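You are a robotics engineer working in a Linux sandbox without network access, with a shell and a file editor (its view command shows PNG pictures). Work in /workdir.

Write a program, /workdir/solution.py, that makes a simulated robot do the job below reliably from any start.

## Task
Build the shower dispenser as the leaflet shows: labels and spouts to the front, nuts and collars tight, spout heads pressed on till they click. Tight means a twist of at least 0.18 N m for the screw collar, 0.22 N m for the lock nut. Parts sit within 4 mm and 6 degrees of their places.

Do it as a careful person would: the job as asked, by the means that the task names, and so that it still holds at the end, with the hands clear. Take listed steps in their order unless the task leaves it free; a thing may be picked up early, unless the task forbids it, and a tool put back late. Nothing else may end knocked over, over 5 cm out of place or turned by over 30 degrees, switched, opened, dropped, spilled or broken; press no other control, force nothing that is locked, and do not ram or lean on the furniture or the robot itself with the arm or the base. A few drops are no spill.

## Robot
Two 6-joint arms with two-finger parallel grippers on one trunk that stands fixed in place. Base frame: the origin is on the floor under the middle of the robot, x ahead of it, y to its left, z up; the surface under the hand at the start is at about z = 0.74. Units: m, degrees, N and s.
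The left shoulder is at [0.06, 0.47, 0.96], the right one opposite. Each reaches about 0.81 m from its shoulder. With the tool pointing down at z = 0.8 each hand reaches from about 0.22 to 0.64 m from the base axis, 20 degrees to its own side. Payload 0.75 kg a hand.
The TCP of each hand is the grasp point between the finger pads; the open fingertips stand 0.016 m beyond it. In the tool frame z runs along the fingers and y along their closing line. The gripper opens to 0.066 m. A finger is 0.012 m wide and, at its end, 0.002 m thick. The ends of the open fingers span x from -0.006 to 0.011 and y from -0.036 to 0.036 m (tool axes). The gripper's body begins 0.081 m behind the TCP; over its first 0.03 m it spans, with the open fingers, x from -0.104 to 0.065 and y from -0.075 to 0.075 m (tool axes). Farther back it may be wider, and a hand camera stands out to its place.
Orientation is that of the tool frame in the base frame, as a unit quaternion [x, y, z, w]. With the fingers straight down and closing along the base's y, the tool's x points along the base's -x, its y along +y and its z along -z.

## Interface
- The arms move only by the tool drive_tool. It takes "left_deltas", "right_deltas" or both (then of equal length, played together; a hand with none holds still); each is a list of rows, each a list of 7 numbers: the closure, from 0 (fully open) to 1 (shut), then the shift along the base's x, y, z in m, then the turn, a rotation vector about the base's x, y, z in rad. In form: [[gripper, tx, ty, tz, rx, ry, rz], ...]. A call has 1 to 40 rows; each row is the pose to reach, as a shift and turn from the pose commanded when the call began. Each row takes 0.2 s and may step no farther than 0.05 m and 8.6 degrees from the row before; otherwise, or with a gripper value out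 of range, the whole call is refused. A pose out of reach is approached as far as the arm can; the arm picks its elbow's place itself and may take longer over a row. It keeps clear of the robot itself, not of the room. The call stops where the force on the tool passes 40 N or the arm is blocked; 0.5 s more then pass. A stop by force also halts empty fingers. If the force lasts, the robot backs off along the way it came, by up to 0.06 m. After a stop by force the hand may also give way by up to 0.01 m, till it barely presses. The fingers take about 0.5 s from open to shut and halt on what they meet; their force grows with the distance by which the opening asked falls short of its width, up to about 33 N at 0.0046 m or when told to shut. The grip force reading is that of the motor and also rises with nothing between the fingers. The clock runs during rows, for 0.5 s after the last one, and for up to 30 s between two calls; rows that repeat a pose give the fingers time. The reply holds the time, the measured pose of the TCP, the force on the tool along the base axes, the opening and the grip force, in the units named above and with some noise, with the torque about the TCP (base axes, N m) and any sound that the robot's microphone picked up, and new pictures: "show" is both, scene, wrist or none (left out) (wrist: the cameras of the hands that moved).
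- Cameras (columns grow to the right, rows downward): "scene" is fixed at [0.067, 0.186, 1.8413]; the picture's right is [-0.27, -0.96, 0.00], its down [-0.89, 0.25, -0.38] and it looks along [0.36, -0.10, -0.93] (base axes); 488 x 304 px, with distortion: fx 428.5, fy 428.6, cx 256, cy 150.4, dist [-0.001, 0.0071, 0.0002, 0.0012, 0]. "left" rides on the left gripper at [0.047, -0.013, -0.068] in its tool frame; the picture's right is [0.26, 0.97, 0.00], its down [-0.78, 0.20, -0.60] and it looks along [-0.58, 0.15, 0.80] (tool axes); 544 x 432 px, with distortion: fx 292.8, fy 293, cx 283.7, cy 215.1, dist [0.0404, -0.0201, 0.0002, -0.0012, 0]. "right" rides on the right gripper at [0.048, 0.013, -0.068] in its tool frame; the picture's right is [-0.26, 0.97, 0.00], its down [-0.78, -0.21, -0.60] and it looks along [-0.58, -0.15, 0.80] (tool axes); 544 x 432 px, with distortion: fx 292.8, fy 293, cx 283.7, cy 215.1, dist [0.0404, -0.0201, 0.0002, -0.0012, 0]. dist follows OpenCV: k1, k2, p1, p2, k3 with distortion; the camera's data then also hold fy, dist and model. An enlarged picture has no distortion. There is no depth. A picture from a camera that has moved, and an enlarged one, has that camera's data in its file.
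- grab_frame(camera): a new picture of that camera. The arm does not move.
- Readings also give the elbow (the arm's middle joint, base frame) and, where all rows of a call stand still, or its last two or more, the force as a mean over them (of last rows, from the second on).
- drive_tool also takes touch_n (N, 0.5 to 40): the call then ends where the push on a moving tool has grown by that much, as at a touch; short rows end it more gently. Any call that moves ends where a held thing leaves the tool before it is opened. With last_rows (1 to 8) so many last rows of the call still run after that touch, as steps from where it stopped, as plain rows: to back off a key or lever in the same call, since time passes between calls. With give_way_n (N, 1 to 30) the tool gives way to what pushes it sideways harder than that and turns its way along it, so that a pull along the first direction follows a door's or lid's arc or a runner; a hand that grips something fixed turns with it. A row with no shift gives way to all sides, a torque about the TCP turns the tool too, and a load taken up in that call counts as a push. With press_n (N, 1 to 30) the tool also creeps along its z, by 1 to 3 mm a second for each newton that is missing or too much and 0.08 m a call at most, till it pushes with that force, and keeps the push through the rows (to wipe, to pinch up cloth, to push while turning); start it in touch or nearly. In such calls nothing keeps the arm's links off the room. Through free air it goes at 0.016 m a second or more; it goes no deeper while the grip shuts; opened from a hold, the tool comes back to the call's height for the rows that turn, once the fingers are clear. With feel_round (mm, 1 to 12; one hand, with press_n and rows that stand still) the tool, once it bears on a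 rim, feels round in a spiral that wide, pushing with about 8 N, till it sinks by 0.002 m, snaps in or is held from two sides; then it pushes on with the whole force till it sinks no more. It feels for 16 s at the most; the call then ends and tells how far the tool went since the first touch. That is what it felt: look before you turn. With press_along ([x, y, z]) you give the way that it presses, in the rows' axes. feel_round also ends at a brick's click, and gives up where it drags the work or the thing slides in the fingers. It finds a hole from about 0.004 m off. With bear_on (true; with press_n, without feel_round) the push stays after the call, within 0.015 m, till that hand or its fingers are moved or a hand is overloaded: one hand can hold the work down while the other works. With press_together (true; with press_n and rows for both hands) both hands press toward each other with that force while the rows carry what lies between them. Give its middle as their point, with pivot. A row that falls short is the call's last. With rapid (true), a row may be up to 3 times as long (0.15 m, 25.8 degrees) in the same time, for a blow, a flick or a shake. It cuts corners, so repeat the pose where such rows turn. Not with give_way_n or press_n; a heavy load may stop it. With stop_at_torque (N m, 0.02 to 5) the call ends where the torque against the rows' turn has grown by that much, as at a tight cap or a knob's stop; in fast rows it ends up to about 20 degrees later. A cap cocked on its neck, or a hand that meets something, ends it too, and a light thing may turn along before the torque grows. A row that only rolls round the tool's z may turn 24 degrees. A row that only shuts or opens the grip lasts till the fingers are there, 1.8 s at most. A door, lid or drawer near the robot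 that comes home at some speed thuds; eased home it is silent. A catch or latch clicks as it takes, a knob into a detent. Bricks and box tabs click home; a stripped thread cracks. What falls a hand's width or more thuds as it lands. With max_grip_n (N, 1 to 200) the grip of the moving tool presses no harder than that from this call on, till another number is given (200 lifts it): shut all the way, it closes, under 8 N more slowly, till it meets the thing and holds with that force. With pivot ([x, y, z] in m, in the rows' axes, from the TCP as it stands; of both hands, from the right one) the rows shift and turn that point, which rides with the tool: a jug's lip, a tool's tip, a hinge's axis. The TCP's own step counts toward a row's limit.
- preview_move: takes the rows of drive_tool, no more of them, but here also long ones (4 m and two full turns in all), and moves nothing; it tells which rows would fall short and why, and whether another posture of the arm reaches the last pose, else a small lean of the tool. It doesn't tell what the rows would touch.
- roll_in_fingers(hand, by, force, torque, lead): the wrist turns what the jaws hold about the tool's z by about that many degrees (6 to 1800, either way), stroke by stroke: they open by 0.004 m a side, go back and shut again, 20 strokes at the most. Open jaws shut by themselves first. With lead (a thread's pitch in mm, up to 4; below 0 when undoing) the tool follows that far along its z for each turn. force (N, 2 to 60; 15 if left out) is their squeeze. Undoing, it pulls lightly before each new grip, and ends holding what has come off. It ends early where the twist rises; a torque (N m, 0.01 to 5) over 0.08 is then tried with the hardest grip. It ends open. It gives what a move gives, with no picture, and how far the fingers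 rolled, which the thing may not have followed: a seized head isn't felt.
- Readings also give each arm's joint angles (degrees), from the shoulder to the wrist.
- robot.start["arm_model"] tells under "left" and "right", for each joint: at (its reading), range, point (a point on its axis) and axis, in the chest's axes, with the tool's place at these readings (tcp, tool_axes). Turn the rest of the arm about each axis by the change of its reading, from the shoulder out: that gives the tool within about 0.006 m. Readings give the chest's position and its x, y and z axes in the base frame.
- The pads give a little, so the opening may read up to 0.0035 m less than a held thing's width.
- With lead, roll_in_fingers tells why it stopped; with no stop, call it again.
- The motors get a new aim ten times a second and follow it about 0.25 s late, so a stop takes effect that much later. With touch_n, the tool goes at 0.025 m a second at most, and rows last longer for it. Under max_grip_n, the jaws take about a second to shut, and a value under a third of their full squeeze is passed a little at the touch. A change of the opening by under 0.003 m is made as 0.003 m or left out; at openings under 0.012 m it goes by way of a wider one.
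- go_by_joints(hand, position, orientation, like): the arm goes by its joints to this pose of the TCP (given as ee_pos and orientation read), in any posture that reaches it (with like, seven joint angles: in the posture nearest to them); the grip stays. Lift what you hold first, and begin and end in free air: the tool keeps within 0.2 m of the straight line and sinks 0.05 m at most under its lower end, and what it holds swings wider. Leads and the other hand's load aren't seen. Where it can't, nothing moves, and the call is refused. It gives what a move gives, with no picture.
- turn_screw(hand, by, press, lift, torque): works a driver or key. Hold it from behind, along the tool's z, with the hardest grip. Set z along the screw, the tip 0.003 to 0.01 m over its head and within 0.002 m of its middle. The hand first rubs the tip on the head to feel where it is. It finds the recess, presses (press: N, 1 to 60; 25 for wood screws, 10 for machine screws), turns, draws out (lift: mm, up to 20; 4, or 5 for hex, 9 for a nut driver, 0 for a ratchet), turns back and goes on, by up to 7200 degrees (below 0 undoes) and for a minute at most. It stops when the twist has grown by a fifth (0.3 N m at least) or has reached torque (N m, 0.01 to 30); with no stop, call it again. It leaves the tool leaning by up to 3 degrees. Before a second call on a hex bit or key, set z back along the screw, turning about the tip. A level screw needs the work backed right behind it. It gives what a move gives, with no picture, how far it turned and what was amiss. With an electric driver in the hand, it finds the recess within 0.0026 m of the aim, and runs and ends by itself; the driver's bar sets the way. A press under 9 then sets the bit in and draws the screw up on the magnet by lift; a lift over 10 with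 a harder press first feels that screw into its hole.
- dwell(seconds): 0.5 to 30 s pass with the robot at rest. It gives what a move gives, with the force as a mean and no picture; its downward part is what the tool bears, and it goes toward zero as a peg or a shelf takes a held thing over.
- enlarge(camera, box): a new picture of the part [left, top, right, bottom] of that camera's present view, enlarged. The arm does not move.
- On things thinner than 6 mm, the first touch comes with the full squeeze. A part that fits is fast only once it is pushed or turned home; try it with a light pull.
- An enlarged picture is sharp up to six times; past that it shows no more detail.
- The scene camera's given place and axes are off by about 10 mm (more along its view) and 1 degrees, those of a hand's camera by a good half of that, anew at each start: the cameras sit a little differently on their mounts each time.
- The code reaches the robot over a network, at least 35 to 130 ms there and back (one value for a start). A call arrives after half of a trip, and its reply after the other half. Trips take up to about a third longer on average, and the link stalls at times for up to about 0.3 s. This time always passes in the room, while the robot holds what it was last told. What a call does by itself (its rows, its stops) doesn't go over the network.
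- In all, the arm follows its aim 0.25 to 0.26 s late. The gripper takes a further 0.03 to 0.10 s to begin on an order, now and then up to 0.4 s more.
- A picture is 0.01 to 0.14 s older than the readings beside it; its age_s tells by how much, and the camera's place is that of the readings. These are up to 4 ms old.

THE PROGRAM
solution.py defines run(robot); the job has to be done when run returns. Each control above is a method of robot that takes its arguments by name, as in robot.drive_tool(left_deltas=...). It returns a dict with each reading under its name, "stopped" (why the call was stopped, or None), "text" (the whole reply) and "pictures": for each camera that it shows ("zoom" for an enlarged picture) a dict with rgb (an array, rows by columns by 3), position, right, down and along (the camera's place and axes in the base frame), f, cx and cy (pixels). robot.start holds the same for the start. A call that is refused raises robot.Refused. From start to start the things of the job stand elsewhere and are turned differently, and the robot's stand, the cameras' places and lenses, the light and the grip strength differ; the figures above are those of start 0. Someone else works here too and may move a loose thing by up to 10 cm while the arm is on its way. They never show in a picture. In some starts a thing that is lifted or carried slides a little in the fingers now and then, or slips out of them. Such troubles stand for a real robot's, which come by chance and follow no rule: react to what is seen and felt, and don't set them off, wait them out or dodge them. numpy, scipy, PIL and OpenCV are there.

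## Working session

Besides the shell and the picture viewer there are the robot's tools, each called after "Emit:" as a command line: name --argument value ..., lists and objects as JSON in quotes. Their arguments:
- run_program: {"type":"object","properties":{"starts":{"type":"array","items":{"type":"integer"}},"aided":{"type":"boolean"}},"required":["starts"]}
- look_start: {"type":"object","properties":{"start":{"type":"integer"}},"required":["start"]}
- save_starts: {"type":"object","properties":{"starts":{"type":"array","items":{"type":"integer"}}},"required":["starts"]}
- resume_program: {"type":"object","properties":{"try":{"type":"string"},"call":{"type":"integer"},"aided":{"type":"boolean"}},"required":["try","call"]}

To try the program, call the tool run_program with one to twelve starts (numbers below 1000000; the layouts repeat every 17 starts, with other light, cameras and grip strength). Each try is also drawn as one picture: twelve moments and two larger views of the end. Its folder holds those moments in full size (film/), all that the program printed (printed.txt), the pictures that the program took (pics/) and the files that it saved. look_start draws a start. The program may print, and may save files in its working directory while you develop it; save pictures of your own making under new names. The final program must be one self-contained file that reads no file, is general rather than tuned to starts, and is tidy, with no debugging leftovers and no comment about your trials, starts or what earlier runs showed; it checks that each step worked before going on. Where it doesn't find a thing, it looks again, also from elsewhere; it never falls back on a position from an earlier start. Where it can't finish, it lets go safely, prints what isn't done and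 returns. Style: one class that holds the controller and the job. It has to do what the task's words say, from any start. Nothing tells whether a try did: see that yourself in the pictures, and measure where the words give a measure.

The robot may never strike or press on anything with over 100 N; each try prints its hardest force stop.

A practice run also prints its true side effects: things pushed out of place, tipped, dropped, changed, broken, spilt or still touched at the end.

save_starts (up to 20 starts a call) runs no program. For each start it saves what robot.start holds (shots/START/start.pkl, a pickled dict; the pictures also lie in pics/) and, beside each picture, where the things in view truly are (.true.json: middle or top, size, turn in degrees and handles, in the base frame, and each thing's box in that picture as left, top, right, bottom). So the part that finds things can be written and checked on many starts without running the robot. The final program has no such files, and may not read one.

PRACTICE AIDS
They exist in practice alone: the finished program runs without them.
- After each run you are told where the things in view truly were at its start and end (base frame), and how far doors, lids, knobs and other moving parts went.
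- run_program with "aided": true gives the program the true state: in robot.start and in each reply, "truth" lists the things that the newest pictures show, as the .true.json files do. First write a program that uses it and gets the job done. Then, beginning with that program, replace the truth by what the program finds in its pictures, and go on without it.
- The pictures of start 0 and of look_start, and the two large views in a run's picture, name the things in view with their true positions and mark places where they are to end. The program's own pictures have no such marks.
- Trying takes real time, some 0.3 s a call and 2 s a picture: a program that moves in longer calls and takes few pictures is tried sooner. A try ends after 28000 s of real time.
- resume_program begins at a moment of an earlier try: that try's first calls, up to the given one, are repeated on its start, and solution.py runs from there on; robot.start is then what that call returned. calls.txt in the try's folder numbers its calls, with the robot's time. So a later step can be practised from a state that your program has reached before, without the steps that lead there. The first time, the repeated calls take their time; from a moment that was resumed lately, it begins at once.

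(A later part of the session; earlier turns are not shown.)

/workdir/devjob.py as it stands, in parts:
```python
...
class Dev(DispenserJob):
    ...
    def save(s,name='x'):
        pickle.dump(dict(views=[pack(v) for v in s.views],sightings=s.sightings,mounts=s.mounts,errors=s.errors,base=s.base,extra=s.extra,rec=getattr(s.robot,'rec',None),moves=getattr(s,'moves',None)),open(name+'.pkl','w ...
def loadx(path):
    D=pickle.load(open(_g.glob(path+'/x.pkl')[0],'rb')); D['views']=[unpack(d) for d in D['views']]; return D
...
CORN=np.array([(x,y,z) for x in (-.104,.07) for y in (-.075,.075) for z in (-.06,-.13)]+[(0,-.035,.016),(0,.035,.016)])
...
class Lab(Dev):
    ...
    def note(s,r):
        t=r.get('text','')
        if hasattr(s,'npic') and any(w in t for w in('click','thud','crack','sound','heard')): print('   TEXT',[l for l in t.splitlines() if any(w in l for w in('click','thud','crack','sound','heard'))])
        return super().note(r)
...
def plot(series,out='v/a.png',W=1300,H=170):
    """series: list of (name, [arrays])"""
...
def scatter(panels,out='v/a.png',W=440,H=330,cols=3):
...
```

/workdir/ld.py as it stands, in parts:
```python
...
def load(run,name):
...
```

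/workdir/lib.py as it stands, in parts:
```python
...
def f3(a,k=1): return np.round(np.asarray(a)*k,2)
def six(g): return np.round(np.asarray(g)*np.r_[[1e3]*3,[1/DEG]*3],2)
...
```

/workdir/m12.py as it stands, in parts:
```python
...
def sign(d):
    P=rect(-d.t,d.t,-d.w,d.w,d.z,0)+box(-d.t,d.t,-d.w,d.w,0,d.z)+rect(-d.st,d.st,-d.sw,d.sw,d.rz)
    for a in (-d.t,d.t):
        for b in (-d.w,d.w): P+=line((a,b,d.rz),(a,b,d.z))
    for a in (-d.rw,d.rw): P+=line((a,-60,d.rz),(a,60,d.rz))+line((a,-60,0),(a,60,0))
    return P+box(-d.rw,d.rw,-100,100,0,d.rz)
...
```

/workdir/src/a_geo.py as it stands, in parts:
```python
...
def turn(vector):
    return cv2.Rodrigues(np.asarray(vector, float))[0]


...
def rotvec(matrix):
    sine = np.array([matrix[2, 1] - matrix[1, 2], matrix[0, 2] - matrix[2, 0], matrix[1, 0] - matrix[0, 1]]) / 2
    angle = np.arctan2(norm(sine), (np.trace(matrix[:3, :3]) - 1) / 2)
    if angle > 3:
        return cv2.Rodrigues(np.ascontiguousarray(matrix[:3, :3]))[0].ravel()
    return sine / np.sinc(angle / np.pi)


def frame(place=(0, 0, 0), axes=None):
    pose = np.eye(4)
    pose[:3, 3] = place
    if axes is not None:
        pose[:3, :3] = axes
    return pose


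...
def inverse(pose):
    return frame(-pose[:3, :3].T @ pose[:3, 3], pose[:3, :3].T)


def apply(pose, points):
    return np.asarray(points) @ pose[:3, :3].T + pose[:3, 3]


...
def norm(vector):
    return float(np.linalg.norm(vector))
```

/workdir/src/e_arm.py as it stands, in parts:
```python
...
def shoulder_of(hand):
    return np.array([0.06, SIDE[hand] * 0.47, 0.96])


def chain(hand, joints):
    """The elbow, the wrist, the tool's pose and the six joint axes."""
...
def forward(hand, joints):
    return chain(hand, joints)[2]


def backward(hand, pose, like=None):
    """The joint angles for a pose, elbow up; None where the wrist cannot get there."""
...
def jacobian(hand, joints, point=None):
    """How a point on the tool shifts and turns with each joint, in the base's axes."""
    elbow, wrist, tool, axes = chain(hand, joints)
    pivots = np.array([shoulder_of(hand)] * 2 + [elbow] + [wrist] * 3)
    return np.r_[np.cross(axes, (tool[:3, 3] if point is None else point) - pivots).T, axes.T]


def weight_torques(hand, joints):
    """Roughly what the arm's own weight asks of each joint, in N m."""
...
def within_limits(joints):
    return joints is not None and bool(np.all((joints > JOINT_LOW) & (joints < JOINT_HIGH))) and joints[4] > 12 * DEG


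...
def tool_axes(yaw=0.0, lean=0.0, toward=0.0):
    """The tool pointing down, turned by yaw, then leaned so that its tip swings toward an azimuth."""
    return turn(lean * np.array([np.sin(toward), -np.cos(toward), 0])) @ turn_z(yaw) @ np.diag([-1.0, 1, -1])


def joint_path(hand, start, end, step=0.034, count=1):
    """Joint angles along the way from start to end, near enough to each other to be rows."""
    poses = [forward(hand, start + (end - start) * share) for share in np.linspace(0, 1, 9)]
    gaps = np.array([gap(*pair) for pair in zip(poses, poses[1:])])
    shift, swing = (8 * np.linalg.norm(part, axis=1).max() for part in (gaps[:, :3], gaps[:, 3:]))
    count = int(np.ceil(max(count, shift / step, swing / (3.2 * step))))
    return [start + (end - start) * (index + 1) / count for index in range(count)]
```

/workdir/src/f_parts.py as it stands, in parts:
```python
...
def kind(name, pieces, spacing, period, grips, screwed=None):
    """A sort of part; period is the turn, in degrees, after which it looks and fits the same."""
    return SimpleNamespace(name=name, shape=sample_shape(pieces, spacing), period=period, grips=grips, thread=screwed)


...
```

View /workdir/v/a.png

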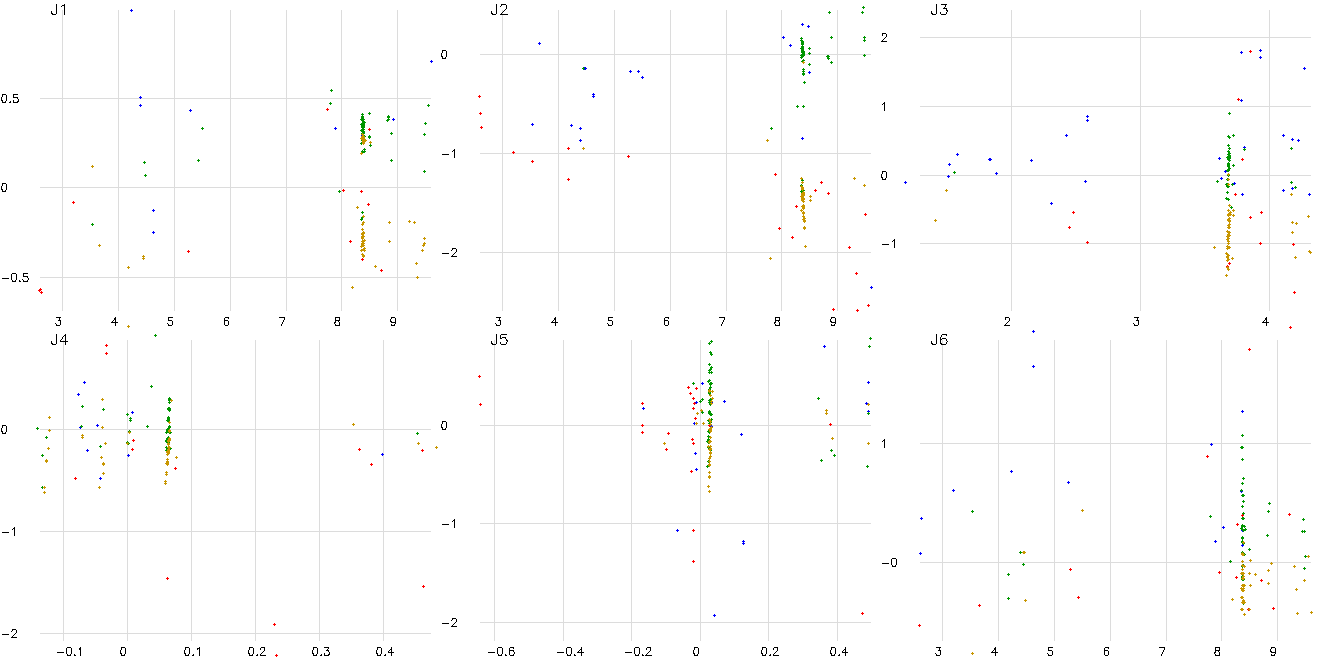

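```bash
cd /workdir; cat > solution.py <<'E'
exec(open('/workdir/devjob.py').read())
def run(robot):
    j=Dev(robot); rng=np.random.default_rng(1); R=j.extra['R']=[]
    aims={h:j.joints[h].copy() for h in HANDS}
    def go(goals,n=1,rest=1,kind=0):
        n=max(n,*(len(joint_path(h,aims[h],goals[h])) for h in HANDS)); P={h:[aims[h]]+joint_path(h,aims[h],goals[h],count=n)+[goals[h]]*rest for h in HANDS}
        for f in range(0,n+rest,40):
            o={}
            for h in HANDS:
                ps=[forward(h,a) for a in P[h][f:f+41]]
                o[h+'_deltas']=[[0.,*(p-ps[0])[:3,3].tolist(),*rotvec(p@inverse(ps[0])).tolist()] for p in ps[1:]]
            r=j.note(robot.drive_tool(**o))
            if r['stopped']: print(r['stopped'])
        for h in HANDS: aims[h]=goals[h]; R.append(dict(hand=h,aim=goals[h],q=j.joints[h],F=r[h+'_ft_force'],M=r[h+'_moment'],kind=kind,n=n,rest=rest,st=r['stopped']))
    try:
        go(dict(aims),kind=-1)
        go({h:backward(h,frame((.3,SIDE[h]*.47,1.08),tool_axes())) for h in HANDS})
        for k in range(16):
            G={}
            for h in HANDS:
                while 1:
                    az=SIDE[h]*rng.uniform(-8,10)*DEG; lean=rng.uniform(0,50)*DEG; r=rng.uniform(.25,.6)
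                    A=tool_axes(az+rng.uniform(-60,60)*DEG,lean,az+rng.uniform(-60,60)*DEG); w=shoulder_of(h)+(r*np.cos(az),r*np.sin(az),rng.uniform(.1,.28))
                    T=frame(w+TOOL_LENGTH*A[:,2],A); q=backward(h,T)
                    if within_limits(q) and q[2]>28*DEG and q[4]>25*DEG and apply(T,CORN)[:,2].min()>.93 and T[0,3]<.7: break
                G[h]=q
            go(G,rest=int(rng.integers(0,2))); go(G,rest=0,kind=1)
            for t in range(10):
                go({h:aims[h]+rng.normal(0,1,6)*np.array([.8,1.5,1.5,.8,.8,.8])*DEG for h in HANDS},n=int(rng.choice([1,4])),rest=int(rng.integers(0,2)),kind=2)
    finally: j.save()
E
```

```text
(no output)
```

Emit:
run_program --starts '[0,4]'

```text
start 0: the program crashed; ended at 261 s after 194 calls; force stops 0; side effects: none; picture: runs/023_start0/film.png
truly, at the start (base frame, m): shampoo flask middle [0.588, 0.272, 0.805], turned -104.0 degrees; shampoo sign middle [0.489, 0.234, 0.761], turned -92.0 degrees; pump insert middle [0.506, -0.152, 0.824], turned -86.0 degrees; conditioner flask middle [0.513, 0.137, 0.805], turned -35.0 degrees; conditioner sign middle [0.495, 0.374, 0.761], turned -92.0 degrees; pump insert middle [0.51, -0.212, 0.824], turned -86.0 degrees; body wash flask middle [0.433, 0.513, 0.805], turned -67.0 degrees; body wash sign middle [0.492, 0.304, 0.761], turned -92.0 degrees; pump insert middle [0.514, -0.271, 0.824], turned -86.0 degrees; locking yoke middle [0.251, 0.011, 0.754], turned -93.0 degrees; drip pan middle [0.34, 0.317, 0.749], turned -92.0 degrees; drip grid middle [0.226, 0.327, 0.754], turned -77.0 degrees; screw collar middle [0.391, -0.139, 0.749], turned -87.0 degrees; spout head middle [0.311, -0.209, 0.751], turned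 -127.0 degrees; screw collar middle [0.4, -0.295, 0.749], turned -59.0 degrees; spout head middle [0.278, -0.281, 0.751], turned -98.0 degrees
truly, at the end (base frame, m): shampoo flask middle [0.588, 0.272, 0.805], turned -104.0 degrees; shampoo sign middle [0.489, 0.234, 0.761], turned -92.0 degrees; pump insert middle [0.506, -0.152, 0.824], turned -86.0 degrees; conditioner flask middle [0.513, 0.137, 0.805], turned -35.0 degrees; conditioner sign middle [0.495, 0.374, 0.761], turned -92.0 degrees; pump insert middle [0.51, -0.212, 0.824], turned -86.0 degrees; body wash flask middle [0.433, 0.513, 0.805], turned -67.0 degrees; body wash sign middle [0.492, 0.304, 0.761], turned -92.0 degrees; pump insert middle [0.514, -0.271, 0.824], turned -86.0 degrees; locking yoke middle [0.251, 0.011, 0.754], turned -93.0 degrees; drip pan middle [0.34, 0.317, 0.749], turned -92.0 degrees; drip grid middle [0.226, 0.327, 0.754], turned -77.0 degrees; screw collar middle [0.391, -0.139, 0.749], turned -87.0 degrees; spout head middle [0.311, -0.209, 0.751], turned -127.0 degrees; screw collar middle [0.4, -0.295, 0.749], turned -59.0 degrees; spout head middle [0.278, -0.281, 0.751], turned -98.0 degrees
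Traceback (most recent call last):
  File "solution.py", line 30, in run
    finally: j.save()
             ~~~~~~^^
  File "<string>", line 13, in save
AttributeError: Can't get local object 'Robot.__getattr__.<locals>.call'

start 4: the program crashed; ended at 260 s after 194 calls; force stops 0; side effects: none; picture: runs/023_start4/film.png
truly, at the start (base frame, m): shampoo flask middle [0.513, 0.26, 0.805], turned -91.0 degrees; shampoo sign middle [0.372, 0.35, 0.761], turned -92.0 degrees; pump insert middle [0.535, -0.146, 0.824], turned -90.0 degrees; conditioner flask middle [0.623, 0.495, 0.805], turned 82.0 degrees; conditioner sign middle [0.377, 0.49, 0.761], turned -92.0 degrees; pump insert middle [0.535, -0.206, 0.824], turned -90.0 degrees; body wash flask middle [0.477, 0.505, 0.805], turned 119.0 degrees; body wash sign middle [0.374, 0.42, 0.761], turned -92.0 degrees; pump insert middle [0.535, -0.266, 0.824], turned -90.0 degrees; locking yoke middle [0.236, 0.156, 0.754], turned -98.0 degrees; drip pan middle [0.313, 0.44, 0.749], turned -90.0 degrees; drip grid middle [0.245, 0.427, 0.754], turned -82.0 degrees; screw collar middle [0.455, -0.094, 0.749], turned -88.0 degrees; spout head middle [0.394, -0.039, 0.751], turned -92.0 degrees; screw collar middle [0.456, -0.187, 0.749], turned 6.0 degrees; spout head middle [0.222, -0.113, 0.751], turned -84.0 degrees
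truly, at the end (base frame, m): shampoo flask middle [0.513, 0.26, 0.805], turned -91.0 degrees; shampoo sign middle [0.372, 0.35, 0.761], turned -92.0 degrees; pump insert middle [0.535, -0.146, 0.824], turned -90.0 degrees; conditioner flask middle [0.623, 0.495, 0.805], turned 82.0 degrees; conditioner sign middle [0.377, 0.49, 0.761], turned -92.0 degrees; pump insert middle [0.535, -0.206, 0.824], turned -90.0 degrees; body wash flask middle [0.479, 0.508, 0.805], turned 123.0 degrees; body wash sign middle [0.374, 0.42, 0.761], turned -92.0 degrees; pump insert middle [0.535, -0.266, 0.824], turned -90.0 degrees; locking yoke middle [0.236, 0.156, 0.754], turned -98.0 degrees; drip pan middle [0.313, 0.44, 0.749], turned -90.0 degrees; drip grid middle [0.245, 0.427, 0.754], turned -82.0 degrees; screw collar middle [0.455, -0.094, 0.749], turned -88.0 degrees; spout head middle [0.394, -0.039, 0.751], turned -92.0 degrees; screw collar middle [0.456, -0.187, 0.749], turned 6.0 degrees; spout head middle [0.222, -0.113, 0.751], turned -84.0 degrees
Traceback (most recent call last):
  File "solution.py", line 30, in run
    finally: j.save()
             ~~~~~~^^
  File "<string>", line 13, in save
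AttributeError: Can't get local object 'Robot.__getattr__.<locals>.call'
```

```bash
cd /workdir; sed -i "s/rec=getattr(s.robot,'rec',None)/rec=s.robot.rec if isinstance(s.robot,Count) else None/" devjob.py; sed -i 's/min()>.93/min()>.95/' solution.py
```

```text
(no output)
```

Emit:
run_program --starts '[0,3]'

```text
start 0: the program ran to its end; ended at 266 s after 194 calls; force stops 0; side effects: none; picture: runs/024_start0/film.png
truly, at the start (base frame, m): shampoo flask middle [0.588, 0.272, 0.805], turned -104.0 degrees; shampoo sign middle [0.489, 0.234, 0.761], turned -92.0 degrees; pump insert middle [0.506, -0.152, 0.824], turned -86.0 degrees; conditioner flask middle [0.513, 0.137, 0.805], turned -35.0 degrees; conditioner sign middle [0.495, 0.374, 0.761], turned -92.0 degrees; pump insert middle [0.51, -0.212, 0.824], turned -86.0 degrees; body wash flask middle [0.433, 0.513, 0.805], turned -67.0 degrees; body wash sign middle [0.492, 0.304, 0.761], turned -92.0 degrees; pump insert middle [0.514, -0.271, 0.824], turned -86.0 degrees; locking yoke middle [0.251, 0.011, 0.754], turned -93.0 degrees; drip pan middle [0.34, 0.317, 0.749], turned -92.0 degrees; drip grid middle [0.226, 0.327, 0.754], turned -77.0 degrees; screw collar middle [0.391, -0.139, 0.749], turned -87.0 degrees; spout head middle [0.311, -0.209, 0.751], turned -127.0 degrees; screw collar middle [0.4, -0.295, 0.749], turned -59.0 degrees; spout head middle [0.278, -0.281, 0.751], turned -98.0 degrees
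truly, at the end (base frame, m): shampoo flask middle [0.588, 0.272, 0.805], turned -104.0 degrees; shampoo sign middle [0.489, 0.234, 0.761], turned -92.0 degrees; pump insert middle [0.506, -0.152, 0.824], turned -86.0 degrees; conditioner flask middle [0.513, 0.137, 0.805], turned -35.0 degrees; conditioner sign middle [0.495, 0.374, 0.761], turned -92.0 degrees; pump insert middle [0.51, -0.212, 0.824], turned -86.0 degrees; body wash flask middle [0.433, 0.513, 0.805], turned -67.0 degrees; body wash sign middle [0.492, 0.304, 0.761], turned -92.0 degrees; pump insert middle [0.514, -0.271, 0.824], turned -86.0 degrees; locking yoke middle [0.251, 0.011, 0.754], turned -93.0 degrees; drip pan middle [0.34, 0.317, 0.749], turned -92.0 degrees; drip grid middle [0.226, 0.327, 0.754], turned -77.0 degrees; screw collar middle [0.391, -0.139, 0.749], turned -87.0 degrees; spout head middle [0.311, -0.209, 0.751], turned -127.0 degrees; screw collar middle [0.4, -0.295, 0.749], turned -59.0 degrees; spout head middle [0.278, -0.281, 0.751], turned -98.0 degrees

start 3: the program ran to its end; ended at 263 s after 194 calls; force stops 0; side effects: none; picture: runs/024_start3/film.png
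truly, at the start (base frame, m): shampoo flask middle [0.548, 0.217, 0.805], turned -81.0 degrees; shampoo sign middle [0.483, 0.18, 0.761], turned -86.0 degrees; pump insert middle [0.606, -0.324, 0.824], turned -86.0 degrees; conditioner flask middle [0.661, -0.129, 0.805], turned -84.0 degrees; conditioner sign middle [0.473, 0.319, 0.761], turned -86.0 degrees; pump insert middle [0.61, -0.384, 0.824], turned -86.0 degrees; body wash flask middle [0.637, 0.058, 0.805], turned 18.0 degrees; body wash sign middle [0.478, 0.249, 0.761], turned -86.0 degrees; pump insert middle [0.615, -0.444, 0.824], turned -86.0 degrees; locking yoke middle [0.331, -0.107, 0.754], turned -93.0 degrees; drip pan middle [0.407, 0.247, 0.749], turned -90.0 degrees; drip grid middle [0.334, 0.237, 0.754], turned -86.0 degrees; screw collar middle [0.597, -0.19, 0.749], turned -100.0 degrees; spout head middle [0.423, -0.308, 0.751], turned -94.0 degrees; screw collar middle [0.528, -0.319, 0.749], turned 123.0 degrees; spout head middle [0.473, -0.388, 0.751], turned -175.0 degrees
truly, at the end (base frame, m): shampoo flask middle [0.548, 0.217, 0.805], turned -81.0 degrees; shampoo sign middle [0.483, 0.18, 0.761], turned -86.0 degrees; conditioner flask middle [0.661, -0.129, 0.805], turned -84.0 degrees; conditioner sign middle [0.473, 0.319, 0.761], turned -86.0 degrees; pump insert middle [0.61, -0.384, 0.824], turned -86.0 degrees; body wash flask middle [0.637, 0.058, 0.805], turned 18.0 degrees; body wash sign middle [0.478, 0.249, 0.761], turned -86.0 degrees; pump insert middle [0.615, -0.444, 0.824], turned -86.0 degrees; locking yoke middle [0.331, -0.107, 0.754], turned -93.0 degrees; drip pan middle [0.407, 0.247, 0.749], turned -90.0 degrees; drip grid middle [0.334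, 0.237, 0.754], turned -86.0 degrees; screw collar middle [0.597, -0.19, 0.749], turned -100.0 degrees; spout head middle [0.473, -0.388, 0.751], turned -175.0 degrees; screw collar middle [0.525, -0.402, 0.749], turned -85.0 degrees; spout head middle [0.46, -0.499, 0.751], turned -29.0 degrees; lock nut middle [0.314, -0.308, 0.749], turned -80.0 degrees
```

```bash
cd /workdir; cat > m18.py <<'E'
exec(open('/workdir/devjob.py').read())
S={}
for st in (0,3):
    R=loadx(f'runs/024_start{st}')['extra']['R']
    for h in HANDS:
        r=[x for x in R if x['hand']==h]
        A=np.array([x['aim'] for x in r]); Q=np.array([x['q'] for x in r]); T=np.array([jacobian(h,x['q']).T@np.r_[x['F'],x['M']] for x in r]); W=np.array([weight_torques(h,q) for q in Q])
        S[st,h]=SimpleNamespace(A=A,Q=Q,T=T,W=W,kind=np.array([x['kind'] for x in r]),n=np.array([x['n'] for x in r]),rest=np.array([x['rest'] for x in r]),dQ=np.diff(Q,axis=0,prepend=Q[:1]))
if __name__=='__main__':
    scatter([(f'J{k+1} tau vs lag',[((s.A-s.Q)[:,k]/DEG,s.T[:,k]) for s in S.values()]) for k in range(6)]+
      [(f'J{k+1} lag vs w',[(s.W[c,k if k not in(0,5) else 1],(s.A-s.Q)[c,k]/DEG) for s in S.values() for c in [(abs(s.dQ[:,k])>.2*DEG)&(s.kind!=1)]]) for k in range(6)],H=270)
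E
python3 m18.py
```

```text
(no output)
```

View /workdir/v/a.png

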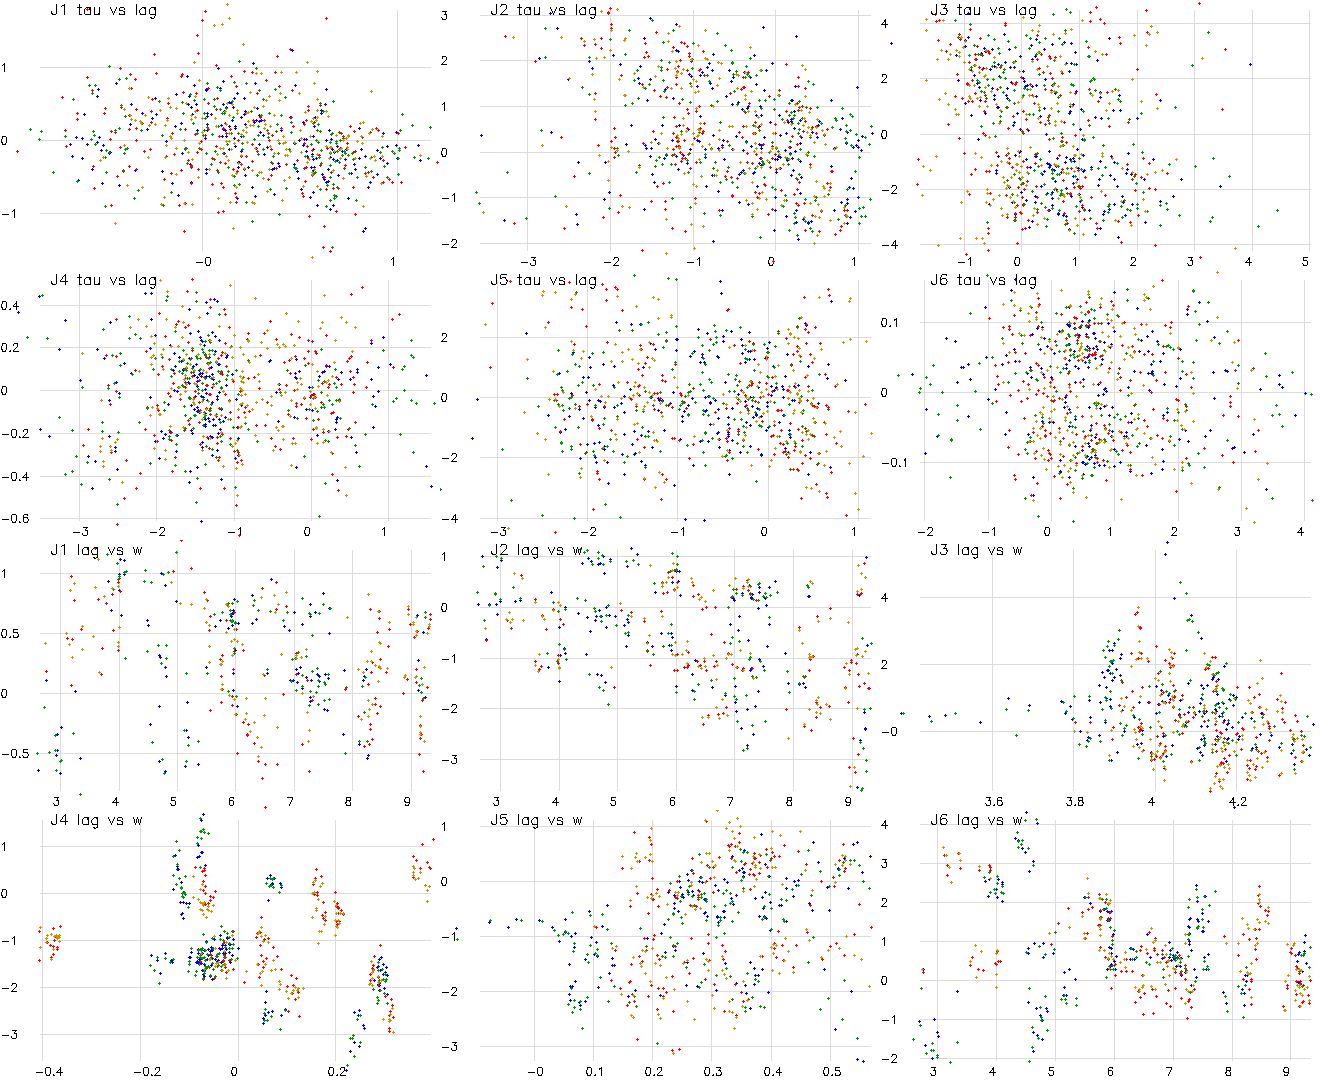

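```bash
cd /workdir; cat > m18.py <<'E'
exec(open('/workdir/devjob.py').read())
S={}
for st in (0,3):
    R=loadx(f'runs/024_start{st}')['extra']['R']
    for h in HANDS:
        r=[x for x in R if x['hand']==h]
        A0=np.array([x['aim'] for x in r]); Q=np.array([x['q'] for x in r]); W=np.array([weight_torques(h,q) for q in Q]); dQ=np.diff(Q,axis=0,prepend=Q[:1]); kind=np.array([x['kind'] for x in r])
        Ps=[forward(h,a) for a in A0]
        def aims(o): return np.array([backward(h,frame(p[:3,3]+o[:3],p[:3,:3]@turn(o[3:])),a) for p,a in zip(Ps,A0)])
        sg=np.sign(dQ)*(abs(dQ)>.1*DEG)
        def res(o):
            L=(aims(o)-Q)/DEG; out=[]
            for k in range(6):
                c=(sg[:,k]!=0)&(kind!=1); X=np.c_[sg[:,k],sg[:,k]*abs(W[:,k]),W[:,k]][c]; out.append(L[c,k]-X@np.linalg.lstsq(X,L[c,k],rcond=None)[0])
            return np.concatenate(out)
        f=least_squares(res,np.zeros(6),x_scale=.01,loss='soft_l1',f_scale=.2); A=aims(f.x); print(st,h,six(f.x),'rms',f.fun.std().round(3),'lag0',f3((A-Q)[0]/DEG))
        F=np.array([np.r_[x['F'],x['M']] for x in r])
        S[st,h]=SimpleNamespace(h=h,A=A,Q=Q,F=F,W=W,kind=kind,n=np.array([x['n'] for x in r]),rest=np.array([x['rest'] for x in r]),dQ=dQ)
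pickle.dump(S,open('m18.pkl','wb'))
for s in S.values(): s.T=np.array([jacobian(s.h,q,chain(s.h,q)[1]).T@f for q,f in zip(s.Q,s.F)])
scatter([(f'J{k+1} tau vs lag',[((s.A-s.Q)[:,k]/DEG,s.T[:,k]) for s in S.values()]) for k in range(6)]+
      [(f'J{k+1} lag vs w',[(s.W[c,k if k not in(0,5) else 1],(s.A-s.Q)[c,k]/DEG) for s in S.values() for c in [(abs(s.dQ[:,k])>.2*DEG)&(s.kind!=1)]]) for k in range(6)],H=270)
E
python3 m18.py
```

```text
0 left [-0.12 -1.33  9.82  1.08 -0.87  0.06] rms 0.358 lag0 [ 0.15 -0.91 -0.54 -0.21  0.11  0.06]
0 right [ 0.85  0.99  7.28 -0.84 -0.88  0.05] rms 0.258 lag0 [-0.   -0.74 -0.38  0.05 -0.18  0.04]
3 left [ 0.43 -1.58 10.58  1.15 -0.96  0.01] rms 0.258 lag0 [ 0.09 -0.86 -0.67  0.02  0.06  0.1 ]
3 right [ 0.15  0.59  7.12 -0.92 -0.77  0.05] rms 0.24 lag0 [ 0.02 -0.68 -0.47  0.09 -0.12  0.09]
```

View /workdir/v/a.png

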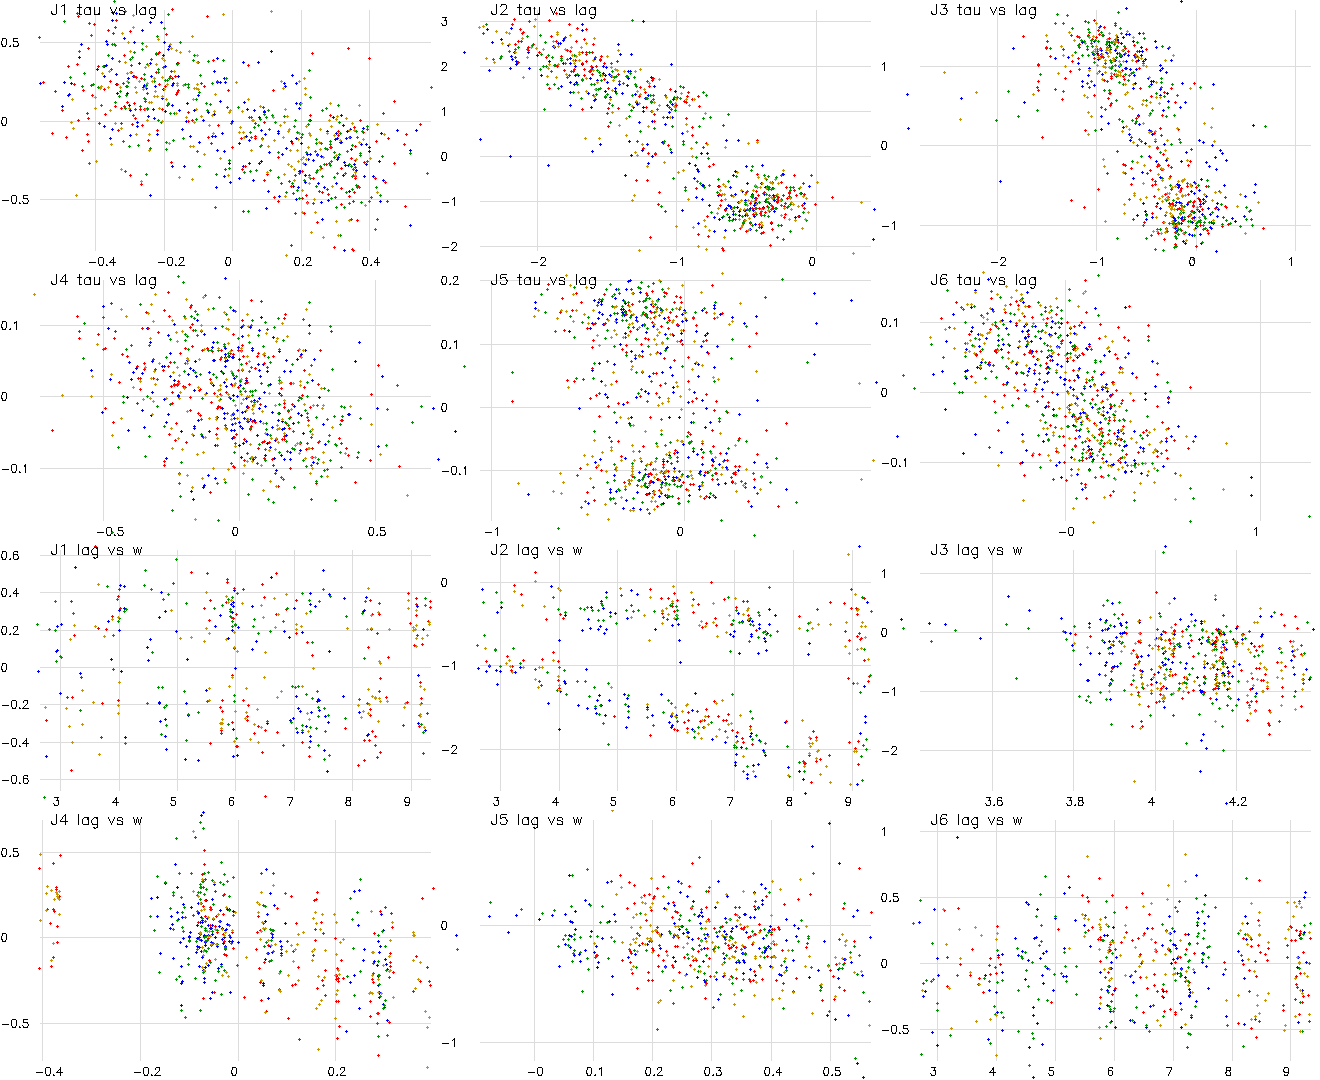

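```bash
cd /workdir; cat > m19.py <<'E'
exec(open('/workdir/devjob.py').read())
S=pickle.load(open('m18.pkl','rb'))
KP=np.array([69,275,227,37,37,10.])
ser=[]
for key,s in S.items():
    s.T=np.array([jacobian(s.h,q,chain(s.h,q)[1]).T@f for q,f in zip(s.Q,s.F)]); L=s.A-s.Q
    print(key)
    E=np.zeros_like(L)
    for k in range(6):
        X=np.c_[s.T[:,k],s.W[:,k],np.ones(len(L))] if k in(1,) else np.c_[s.T[:,k],s.W[:,k]]; c=np.linalg.lstsq(X,L[:,k],rcond=None)[0]; E[:,k]=L[:,k]-X@c
        print('  J',k+1,'kp',round(-1/c[0]),f3(c[1:]/DEG),'res',f3(E[:,k].std()/DEG))
    C=np.array([jacobian(s.h,q)@e for q,e in zip(s.Q,E)]); print('  cart',six(C.std(0)),'autocorr',f3([np.corrcoef(C[1:,k],C[:-1,k])[0,1] for k in range(6)]))
    for kind in(0,1,2): print('  kind',kind,six(C[s.kind==kind].std(0)),'dQ',f3(s.dQ[s.kind==kind].std(0)/DEG))
    s.C=C
s=S[3,'right']; plot([('xyz',list(s.C[:100,:3].T*1e3)),('rot',list(s.C[:100,3:].T/DEG)),('kind',[s.kind[:100]])],H=220)
E
python3 m19.py
```

```text
(0, 'left')
  J 1 kp 98 [0.] res 0.2
  J 2 kp 148 [-0.09 -0.37] res 0.3
  J 3 kp 161 [-0.09] res 0.55
  J 4 kp 120 [-0.57] res 0.24
  J 5 kp 140 [-0.24] res 0.33
  J 6 kp 24 [1.27] res 0.31
  cart [0.99 1.58 1.64 0.13 0.23 0.23] autocorr [0.44 0.1  0.14 0.06 0.01 0.13]
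  kind 0 [1.18 1.99 1.45 0.11 0.16 0.3 ] dQ [14.07 25.93 37.55 22.04 28.71 40.1 ]
  kind 1 [1.17 1.43 1.87 0.12 0.25 0.22] dQ [0.05 0.05 0.07 0.04 0.1  0.1 ]
  kind 2 [0.94 1.54 1.62 0.14 0.23 0.23] dQ [0.6  1.13 1.43 0.77 0.84 0.74]
(0, 'right')
  J 1 kp 103 [0.] res 0.24
  J 2 kp 152 [-0.11 -0.11] res 0.22
  J 3 kp 138 [-0.12] res 0.32
  J 4 kp 38 [-0.51] res 0.2
  J 5 kp 85 [-0.37] res 0.24
  J 6 kp 35 [-1.38] res 0.24
  cart [0.75 1.98 1.71 0.14 0.24 0.27] autocorr [0.28 0.17 0.19 0.23 0.09 0.17]
  kind 0 [1.08 2.11 2.13 0.11 0.26 0.29] dQ [10.91 25.64 32.83 29.82 19.42 68.97]
  kind 1 [0.86 1.8  2.08 0.11 0.27 0.25] dQ [0.03 0.04 0.08 0.13 0.06 0.08]
  kind 2 [0.7  1.97 1.6  0.15 0.24 0.27] dQ [0.59 1.15 1.37 0.78 0.69 0.69]
(3, 'left')
  J 1 kp 94 [0.] res 0.2
  J 2 kp 140 [-0.11 -0.21] res 0.2
  J 3 kp 152 [-0.11] res 0.37
  J 4 kp 77 [-0.69] res 0.21
  J 5 kp 112 [-0.48] res 0.25
  J 6 kp 23 [0.27] res 0.24
  cart [0.76 1.58 1.75 0.15 0.24 0.25] autocorr [0.5  0.04 0.14 0.14 0.08 0.09]
  kind 0 [0.92 1.54 1.72 0.18 0.19 0.21] dQ [14.24 26.46 37.78 21.95 28.6  40.29]
  kind 1 [1.03 1.5  1.63 0.16 0.21 0.22] dQ [0.02 0.06 0.13 0.07 0.09 0.06]
  kind 2 [0.7  1.59 1.74 0.14 0.25 0.25] dQ [0.6  1.14 1.34 0.75 0.78 0.72]
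(3, 'right')
  J 1 kp 132 [0.] res 0.21
  J 2 kp 148 [-0.12 -0.08] res 0.23
  J 3 kp 158 [-0.12] res 0.35
  J 4 kp 57 [-0.62] res 0.17
  J 5 kp 264 [-0.57] res 0.26
  J 6 kp 25 [-0.25] res 0.23
  cart [0.74 1.66 1.59 0.14 0.23 0.22] autocorr [0.27 0.17 0.1  0.19 0.06 0.04]
  kind 0 [0.87 1.36 1.81 0.12 0.21 0.17] dQ [12.8  25.28 33.14 29.66 19.2  68.96]
  kind 1 [0.92 1.89 1.5  0.08 0.17 0.16] dQ [0.01 0.06 0.13 0.1  0.08 0.05]
  kind 2 [0.71 1.65 1.57 0.14 0.24 0.23] dQ [0.62 1.14 1.37 0.77 0.73 0.64]
```

View /workdir/v/a.png

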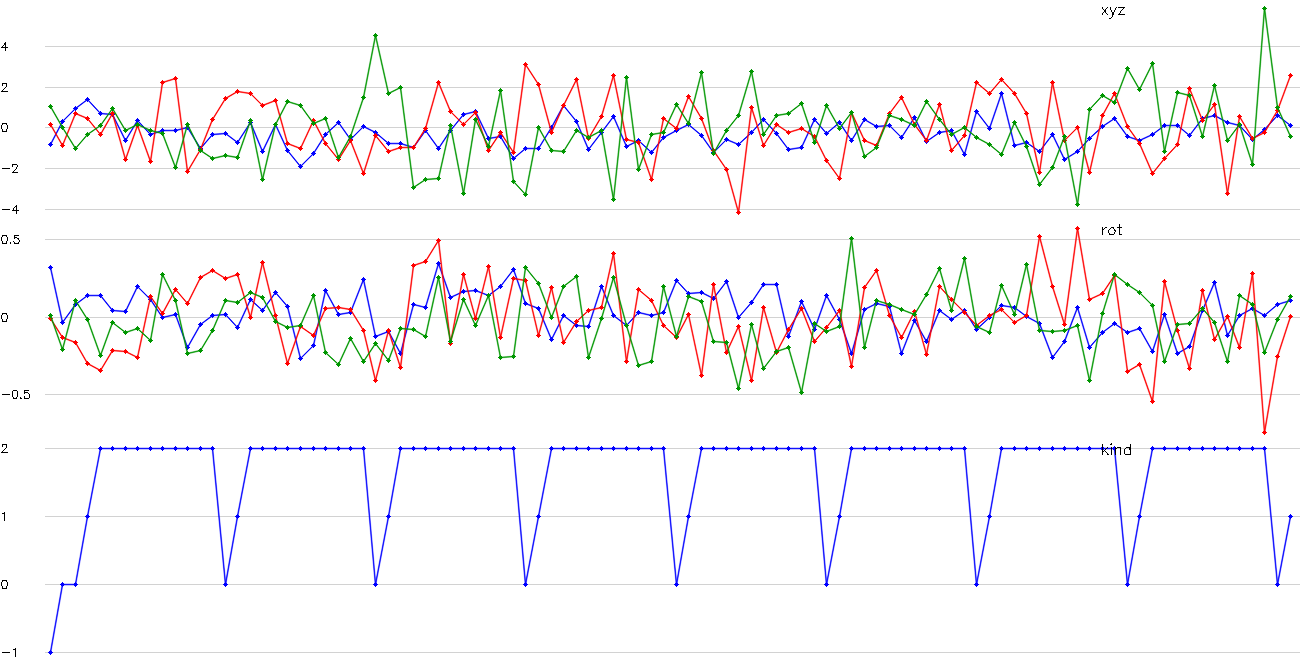

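```bash
cd /workdir; cat > m20.py <<'E'
exec(open('/workdir/devjob.py').read())
S=pickle.load(open('m18.pkl','rb'))
cat=lambda n:np.concatenate([getattr(s,n) for s in S.values()])
for s in S.values(): s.T=np.array([jacobian(s.h,q,chain(s.h,q)[1]).T@f for q,f in zip(s.Q,s.F)]); s.dA=np.diff(s.A,axis=0,prepend=s.A[:1]); s.L0=np.roll(s.A-s.Q,1,0)
A,Q,T,W,dA,dQ,kind,n,rest,L0=map(cat,'A Q T W dA dQ kind n rest L0'.split()); L=A-Q
pan=[]
for k in range(6):
    c0=kind==2; off=.25+.115*W[:,1] if k==1 else .115*W[:,2] if k==2 else .5*W[:,k]
    pan.append((f'J{k+1} lag vs reach',[(((dA+L0)[:,k]/DEG+off)[c],(L[:,k]/DEG+off)[c]) for c in (c0&(n==1)&(rest==0),c0&(n==1)&(rest==1),c0&(n==4)&(rest==0),c0&(n==4)&(rest==1))]))
scatter(pan,H=380)
for k in range(6):
    c=(kind==2)&(abs(dQ[:,k])>.2*DEG); sg=np.sign(dQ[:,k]); X=np.c_[sg,sg*abs(W[:,k]),W[:,k],np.ones(len(sg)),dA/DEG][c]
    b=np.linalg.lstsq(X,L[c,k]/DEG,rcond=None)[0]; e=L[c,k]/DEG-X@b; far=Q[c,2]<50*DEG; print(k+1,np.round(b,3),'res',e.std().round(2),'far',e[far].std().round(2),'near',e[~far].std().round(2),'mad',np.median(abs(e)).round(2))
E
python3 m20.py
```

```text
1 [ 0.262 -0.     0.    -0.003  0.003  0.007  0.002 -0.024  0.015 -0.009] res 0.13 far 0.08 near 0.13 mad 0.09
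2 [ 0.17   0.053 -0.134 -0.209 -0.02   0.064 -0.003  0.001  0.002  0.008] res 0.27 far 0.58 near 0.18 mad 0.13
3 [-0.192  0.09  -0.502  1.576  0.01  -0.037  0.094  0.005 -0.041  0.022] res 0.41 far 0.86 near 0.26 mad 0.17
4 [-0.022 -0.017 -0.562  0.006  0.017 -0.003  0.002  0.114 -0.     0.019] res 0.18 far 0.18 near 0.18 mad 0.11
5 [-0.078 -0.035 -0.37  -0.037  0.004  0.025  0.011  0.005  0.2    0.006] res 0.25 far 0.43 near 0.21 mad 0.15
6 [ 0.085 -2.706 -0.713  0.    -0.027  0.011 -0.015 -0.012  0.013  0.186] res 0.22 far 0.17 near 0.22 mad 0.14
```

View /workdir/v/a.png

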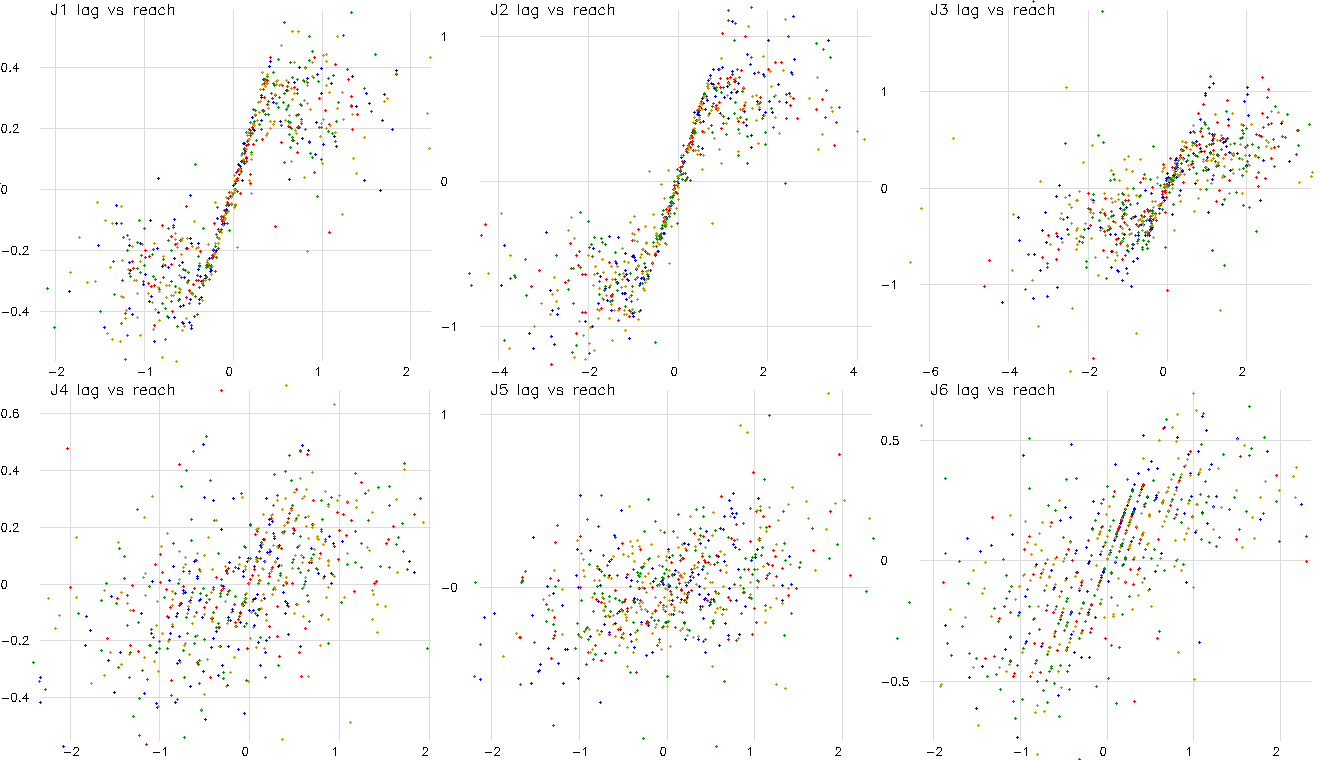

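```bash
cd /workdir; cat > m21.py <<'E'
exec(open('/workdir/devjob.py').read())
S=pickle.load(open('m18.pkl','rb'))
for s in S.values():
    s.T=np.array([jacobian(s.h,q,chain(s.h,q)[1]).T@f for q,f in zip(s.Q,s.F)]); s.J=np.array([jacobian(s.h,q) for q in s.Q]); s.JA=np.array([jacobian(s.h,q) for q in s.A]); s.JI=np.linalg.inv(s.JA)
def sim(p,full=False):
    g,g2,play0,play1,sag0,sag1,kp=p['g'],p['g2'],p['play0'],p['play1'],p['sag0'],p['sag1'],p['kp']; E=[];Z=[]
    for s in S.values():
        off=np.zeros(6)
        for i in range(1,len(s.Q)):
            aim=s.A[i]+s.JI[i]@off; w=s.W[i]; sag=(sag0+sag1*w)*DEG; play=(play0+play1*abs(w))*DEG
            pred=np.clip(s.Q[i-1],aim+sag-play,aim+sag+play)
            if s.kind[i]!=1 and i>1: E.append(s.J[i]@(s.Q[i]-pred)); Z.append((s.Q[i,2]<50*DEG,s.kind[i]))
            new=aim+g*(s.Q[i]-pred); rest=s.Q[i]-sag
            new=new+g2*(rest-(s.T[i]-p['t0']*w)/kp-new)
            new=np.clip(new,rest-play-p['m']*DEG,rest+play+p['m']*DEG); off=s.JA[i]@(new-s.A[i])
    E=np.array(E); Z=np.array(Z)
    if full: print('   all',six(E.std(0)),'far',six(E[Z[:,0]>0].std(0))[:3],'long',six(E[Z[:,1]==0].std(0))[:3],'p99',np.percentile(np.linalg.norm(E[:,:3],axis=1),99).round(4))
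    return E[:,:3].ravel()*1e3
a=np.array
old=dict(g=LEARNING,g2=np.zeros(6),play0=JOINT_PLAY/DEG,play1=np.zeros(6),sag0=JOINT_SAG/DEG,sag1=np.zeros(6),kp=a([69,170,160,37,37,10.]),t0=np.zeros(6),m=.15)
sim(old,1)
new=dict(old,play0=a([.28,.17,.03,.1,.1,.2]),play1=a([0,.065,.08,0,0,0]),sag0=a([0,.21,0,0,0,0]),sag1=a([0,.134,.115,.5,.4,0]),t0=a([0,.08,.04,0,0,0]))
for g in (0,.15,.3,.6):
  for m in (.15,1):
    print(g,m); sim(dict(new,g=np.full(6,g),m=m),1)
for g2 in (.15,.3,.6): print('tau',g2); sim(dict(new,g=np.zeros(6),g2=g2*a([.3,1,1,.3,.3,.3]),m=1),1)
keys=[('g',k) for k in range(6)]+[('play0',k) for k in range(6)]+[('play1',1),('play1',2),('sag1',1),('sag1',2),('g2',1),('g2',2)]
def mk(x):
    p={k:(v.copy() if hasattr(v,'copy') else v) for k,v in dict(new,g=np.full(6,.2),m=.3).items()}
    for (k,i),v in zip(keys,x): p[k][i]+=v
    return p
f=least_squares(lambda x:np.r_[sim(mk(x)),x*3],np.zeros(len(keys)),diff_step=None,max_nfev=12,x_scale=.1); p=mk(f.x); print({k:np.round(v,3) for k,v in p.items()}); sim(p,1)
E
python3 m21.py
```

```text
   all [0.91 0.88 2.38 0.17 0.31 0.2 ] far [1.15 0.94 4.41] long [1.31 1.21 4.18] p99 0.0085
0 0.15
   all [1.01 0.91 2.17 0.17 0.3  0.21] far [1.21 0.98 4.21] long [1.24 1.15 2.3 ] p99 0.0069
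0 1
   all [1.09 0.8  2.41 0.18 0.32 0.18] far [1.12 0.83 4.57] long [1.36 1.   2.06] p99 0.0093
0.15 0.15
   all [0.94 0.84 1.99 0.16 0.27 0.19] far [1.17 0.89 4.07] long [1.19 1.09 1.99] p99 0.0067
0.15 1
   all [0.8  0.78 1.9  0.14 0.26 0.16] far [0.97 0.85 4.15] long [1.07 1.   1.43] p99 0.0073
0.3 0.15
   all [0.9  0.82 1.9  0.16 0.26 0.18] far [1.13 0.88 4.  ] long [1.17 1.12 1.85] p99 0.0069
0.3 1
   all [0.82 0.79 1.79 0.15 0.25 0.16] far [0.98 0.88 3.87] long [1.06 1.06 1.45] p99 0.0073
0.6 0.15
   all [0.88 0.85 1.9  0.16 0.26 0.18] far [1.09 0.92 4.07] long [1.17 1.21 1.89] p99 0.0074
0.6 1
   all [0.87 0.84 1.83 0.16 0.26 0.18] far [1.06 0.92 3.84] long [1.15 1.2  1.81] p99 0.0075
tau 0.15
   all [0.82 0.81 1.88 0.15 0.26 0.17] far [1.05 0.89 4.19] long [1.07 0.97 1.39] p99 0.0078
tau 0.3
   all [0.86 0.86 1.82 0.14 0.26 0.17] far [1.11 0.96 3.93] long [1.09 1.01 1.36] p99 0.0079
tau 0.6
   all [0.96 0.94 1.86 0.15 0.27 0.19] far [1.32 1.09 3.75] long [1.29 1.08 1.52] p99 0.0075
{'g': array([ 0.185,  0.304,  0.208,  0.136,  0.264, -0.023]), 'g2': array([0.   , 0.085, 0.118, 0.   , 0.   , 0.   ]), 'play0': array([0.282, 0.243, 0.192, 0.087, 0.049, 0.023]), 'play1': array([0.   , 0.058, 0.047, 0.   , 0.   , 0.   ]), 'sag0': array([0.  , 0.21, 0.  , 0.  , 0.  , 0.  ]), 'sag1': array([0.  , 0.13, 0.16, 0.5 , 0.4 , 0.  ]), 'kp': array([ 69., 170., 160.,  37.,  37.,  10.]), 't0': array([0.  , 0.08, 0.04, 0.  , 0.  , 0.  ]), 'm': np.float64(0.3)}
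   all [0.8  0.79 1.75 0.17 0.24 0.25] far [1.02 0.87 3.87] long [1.1  1.05 1.41] p99 0.0068
```

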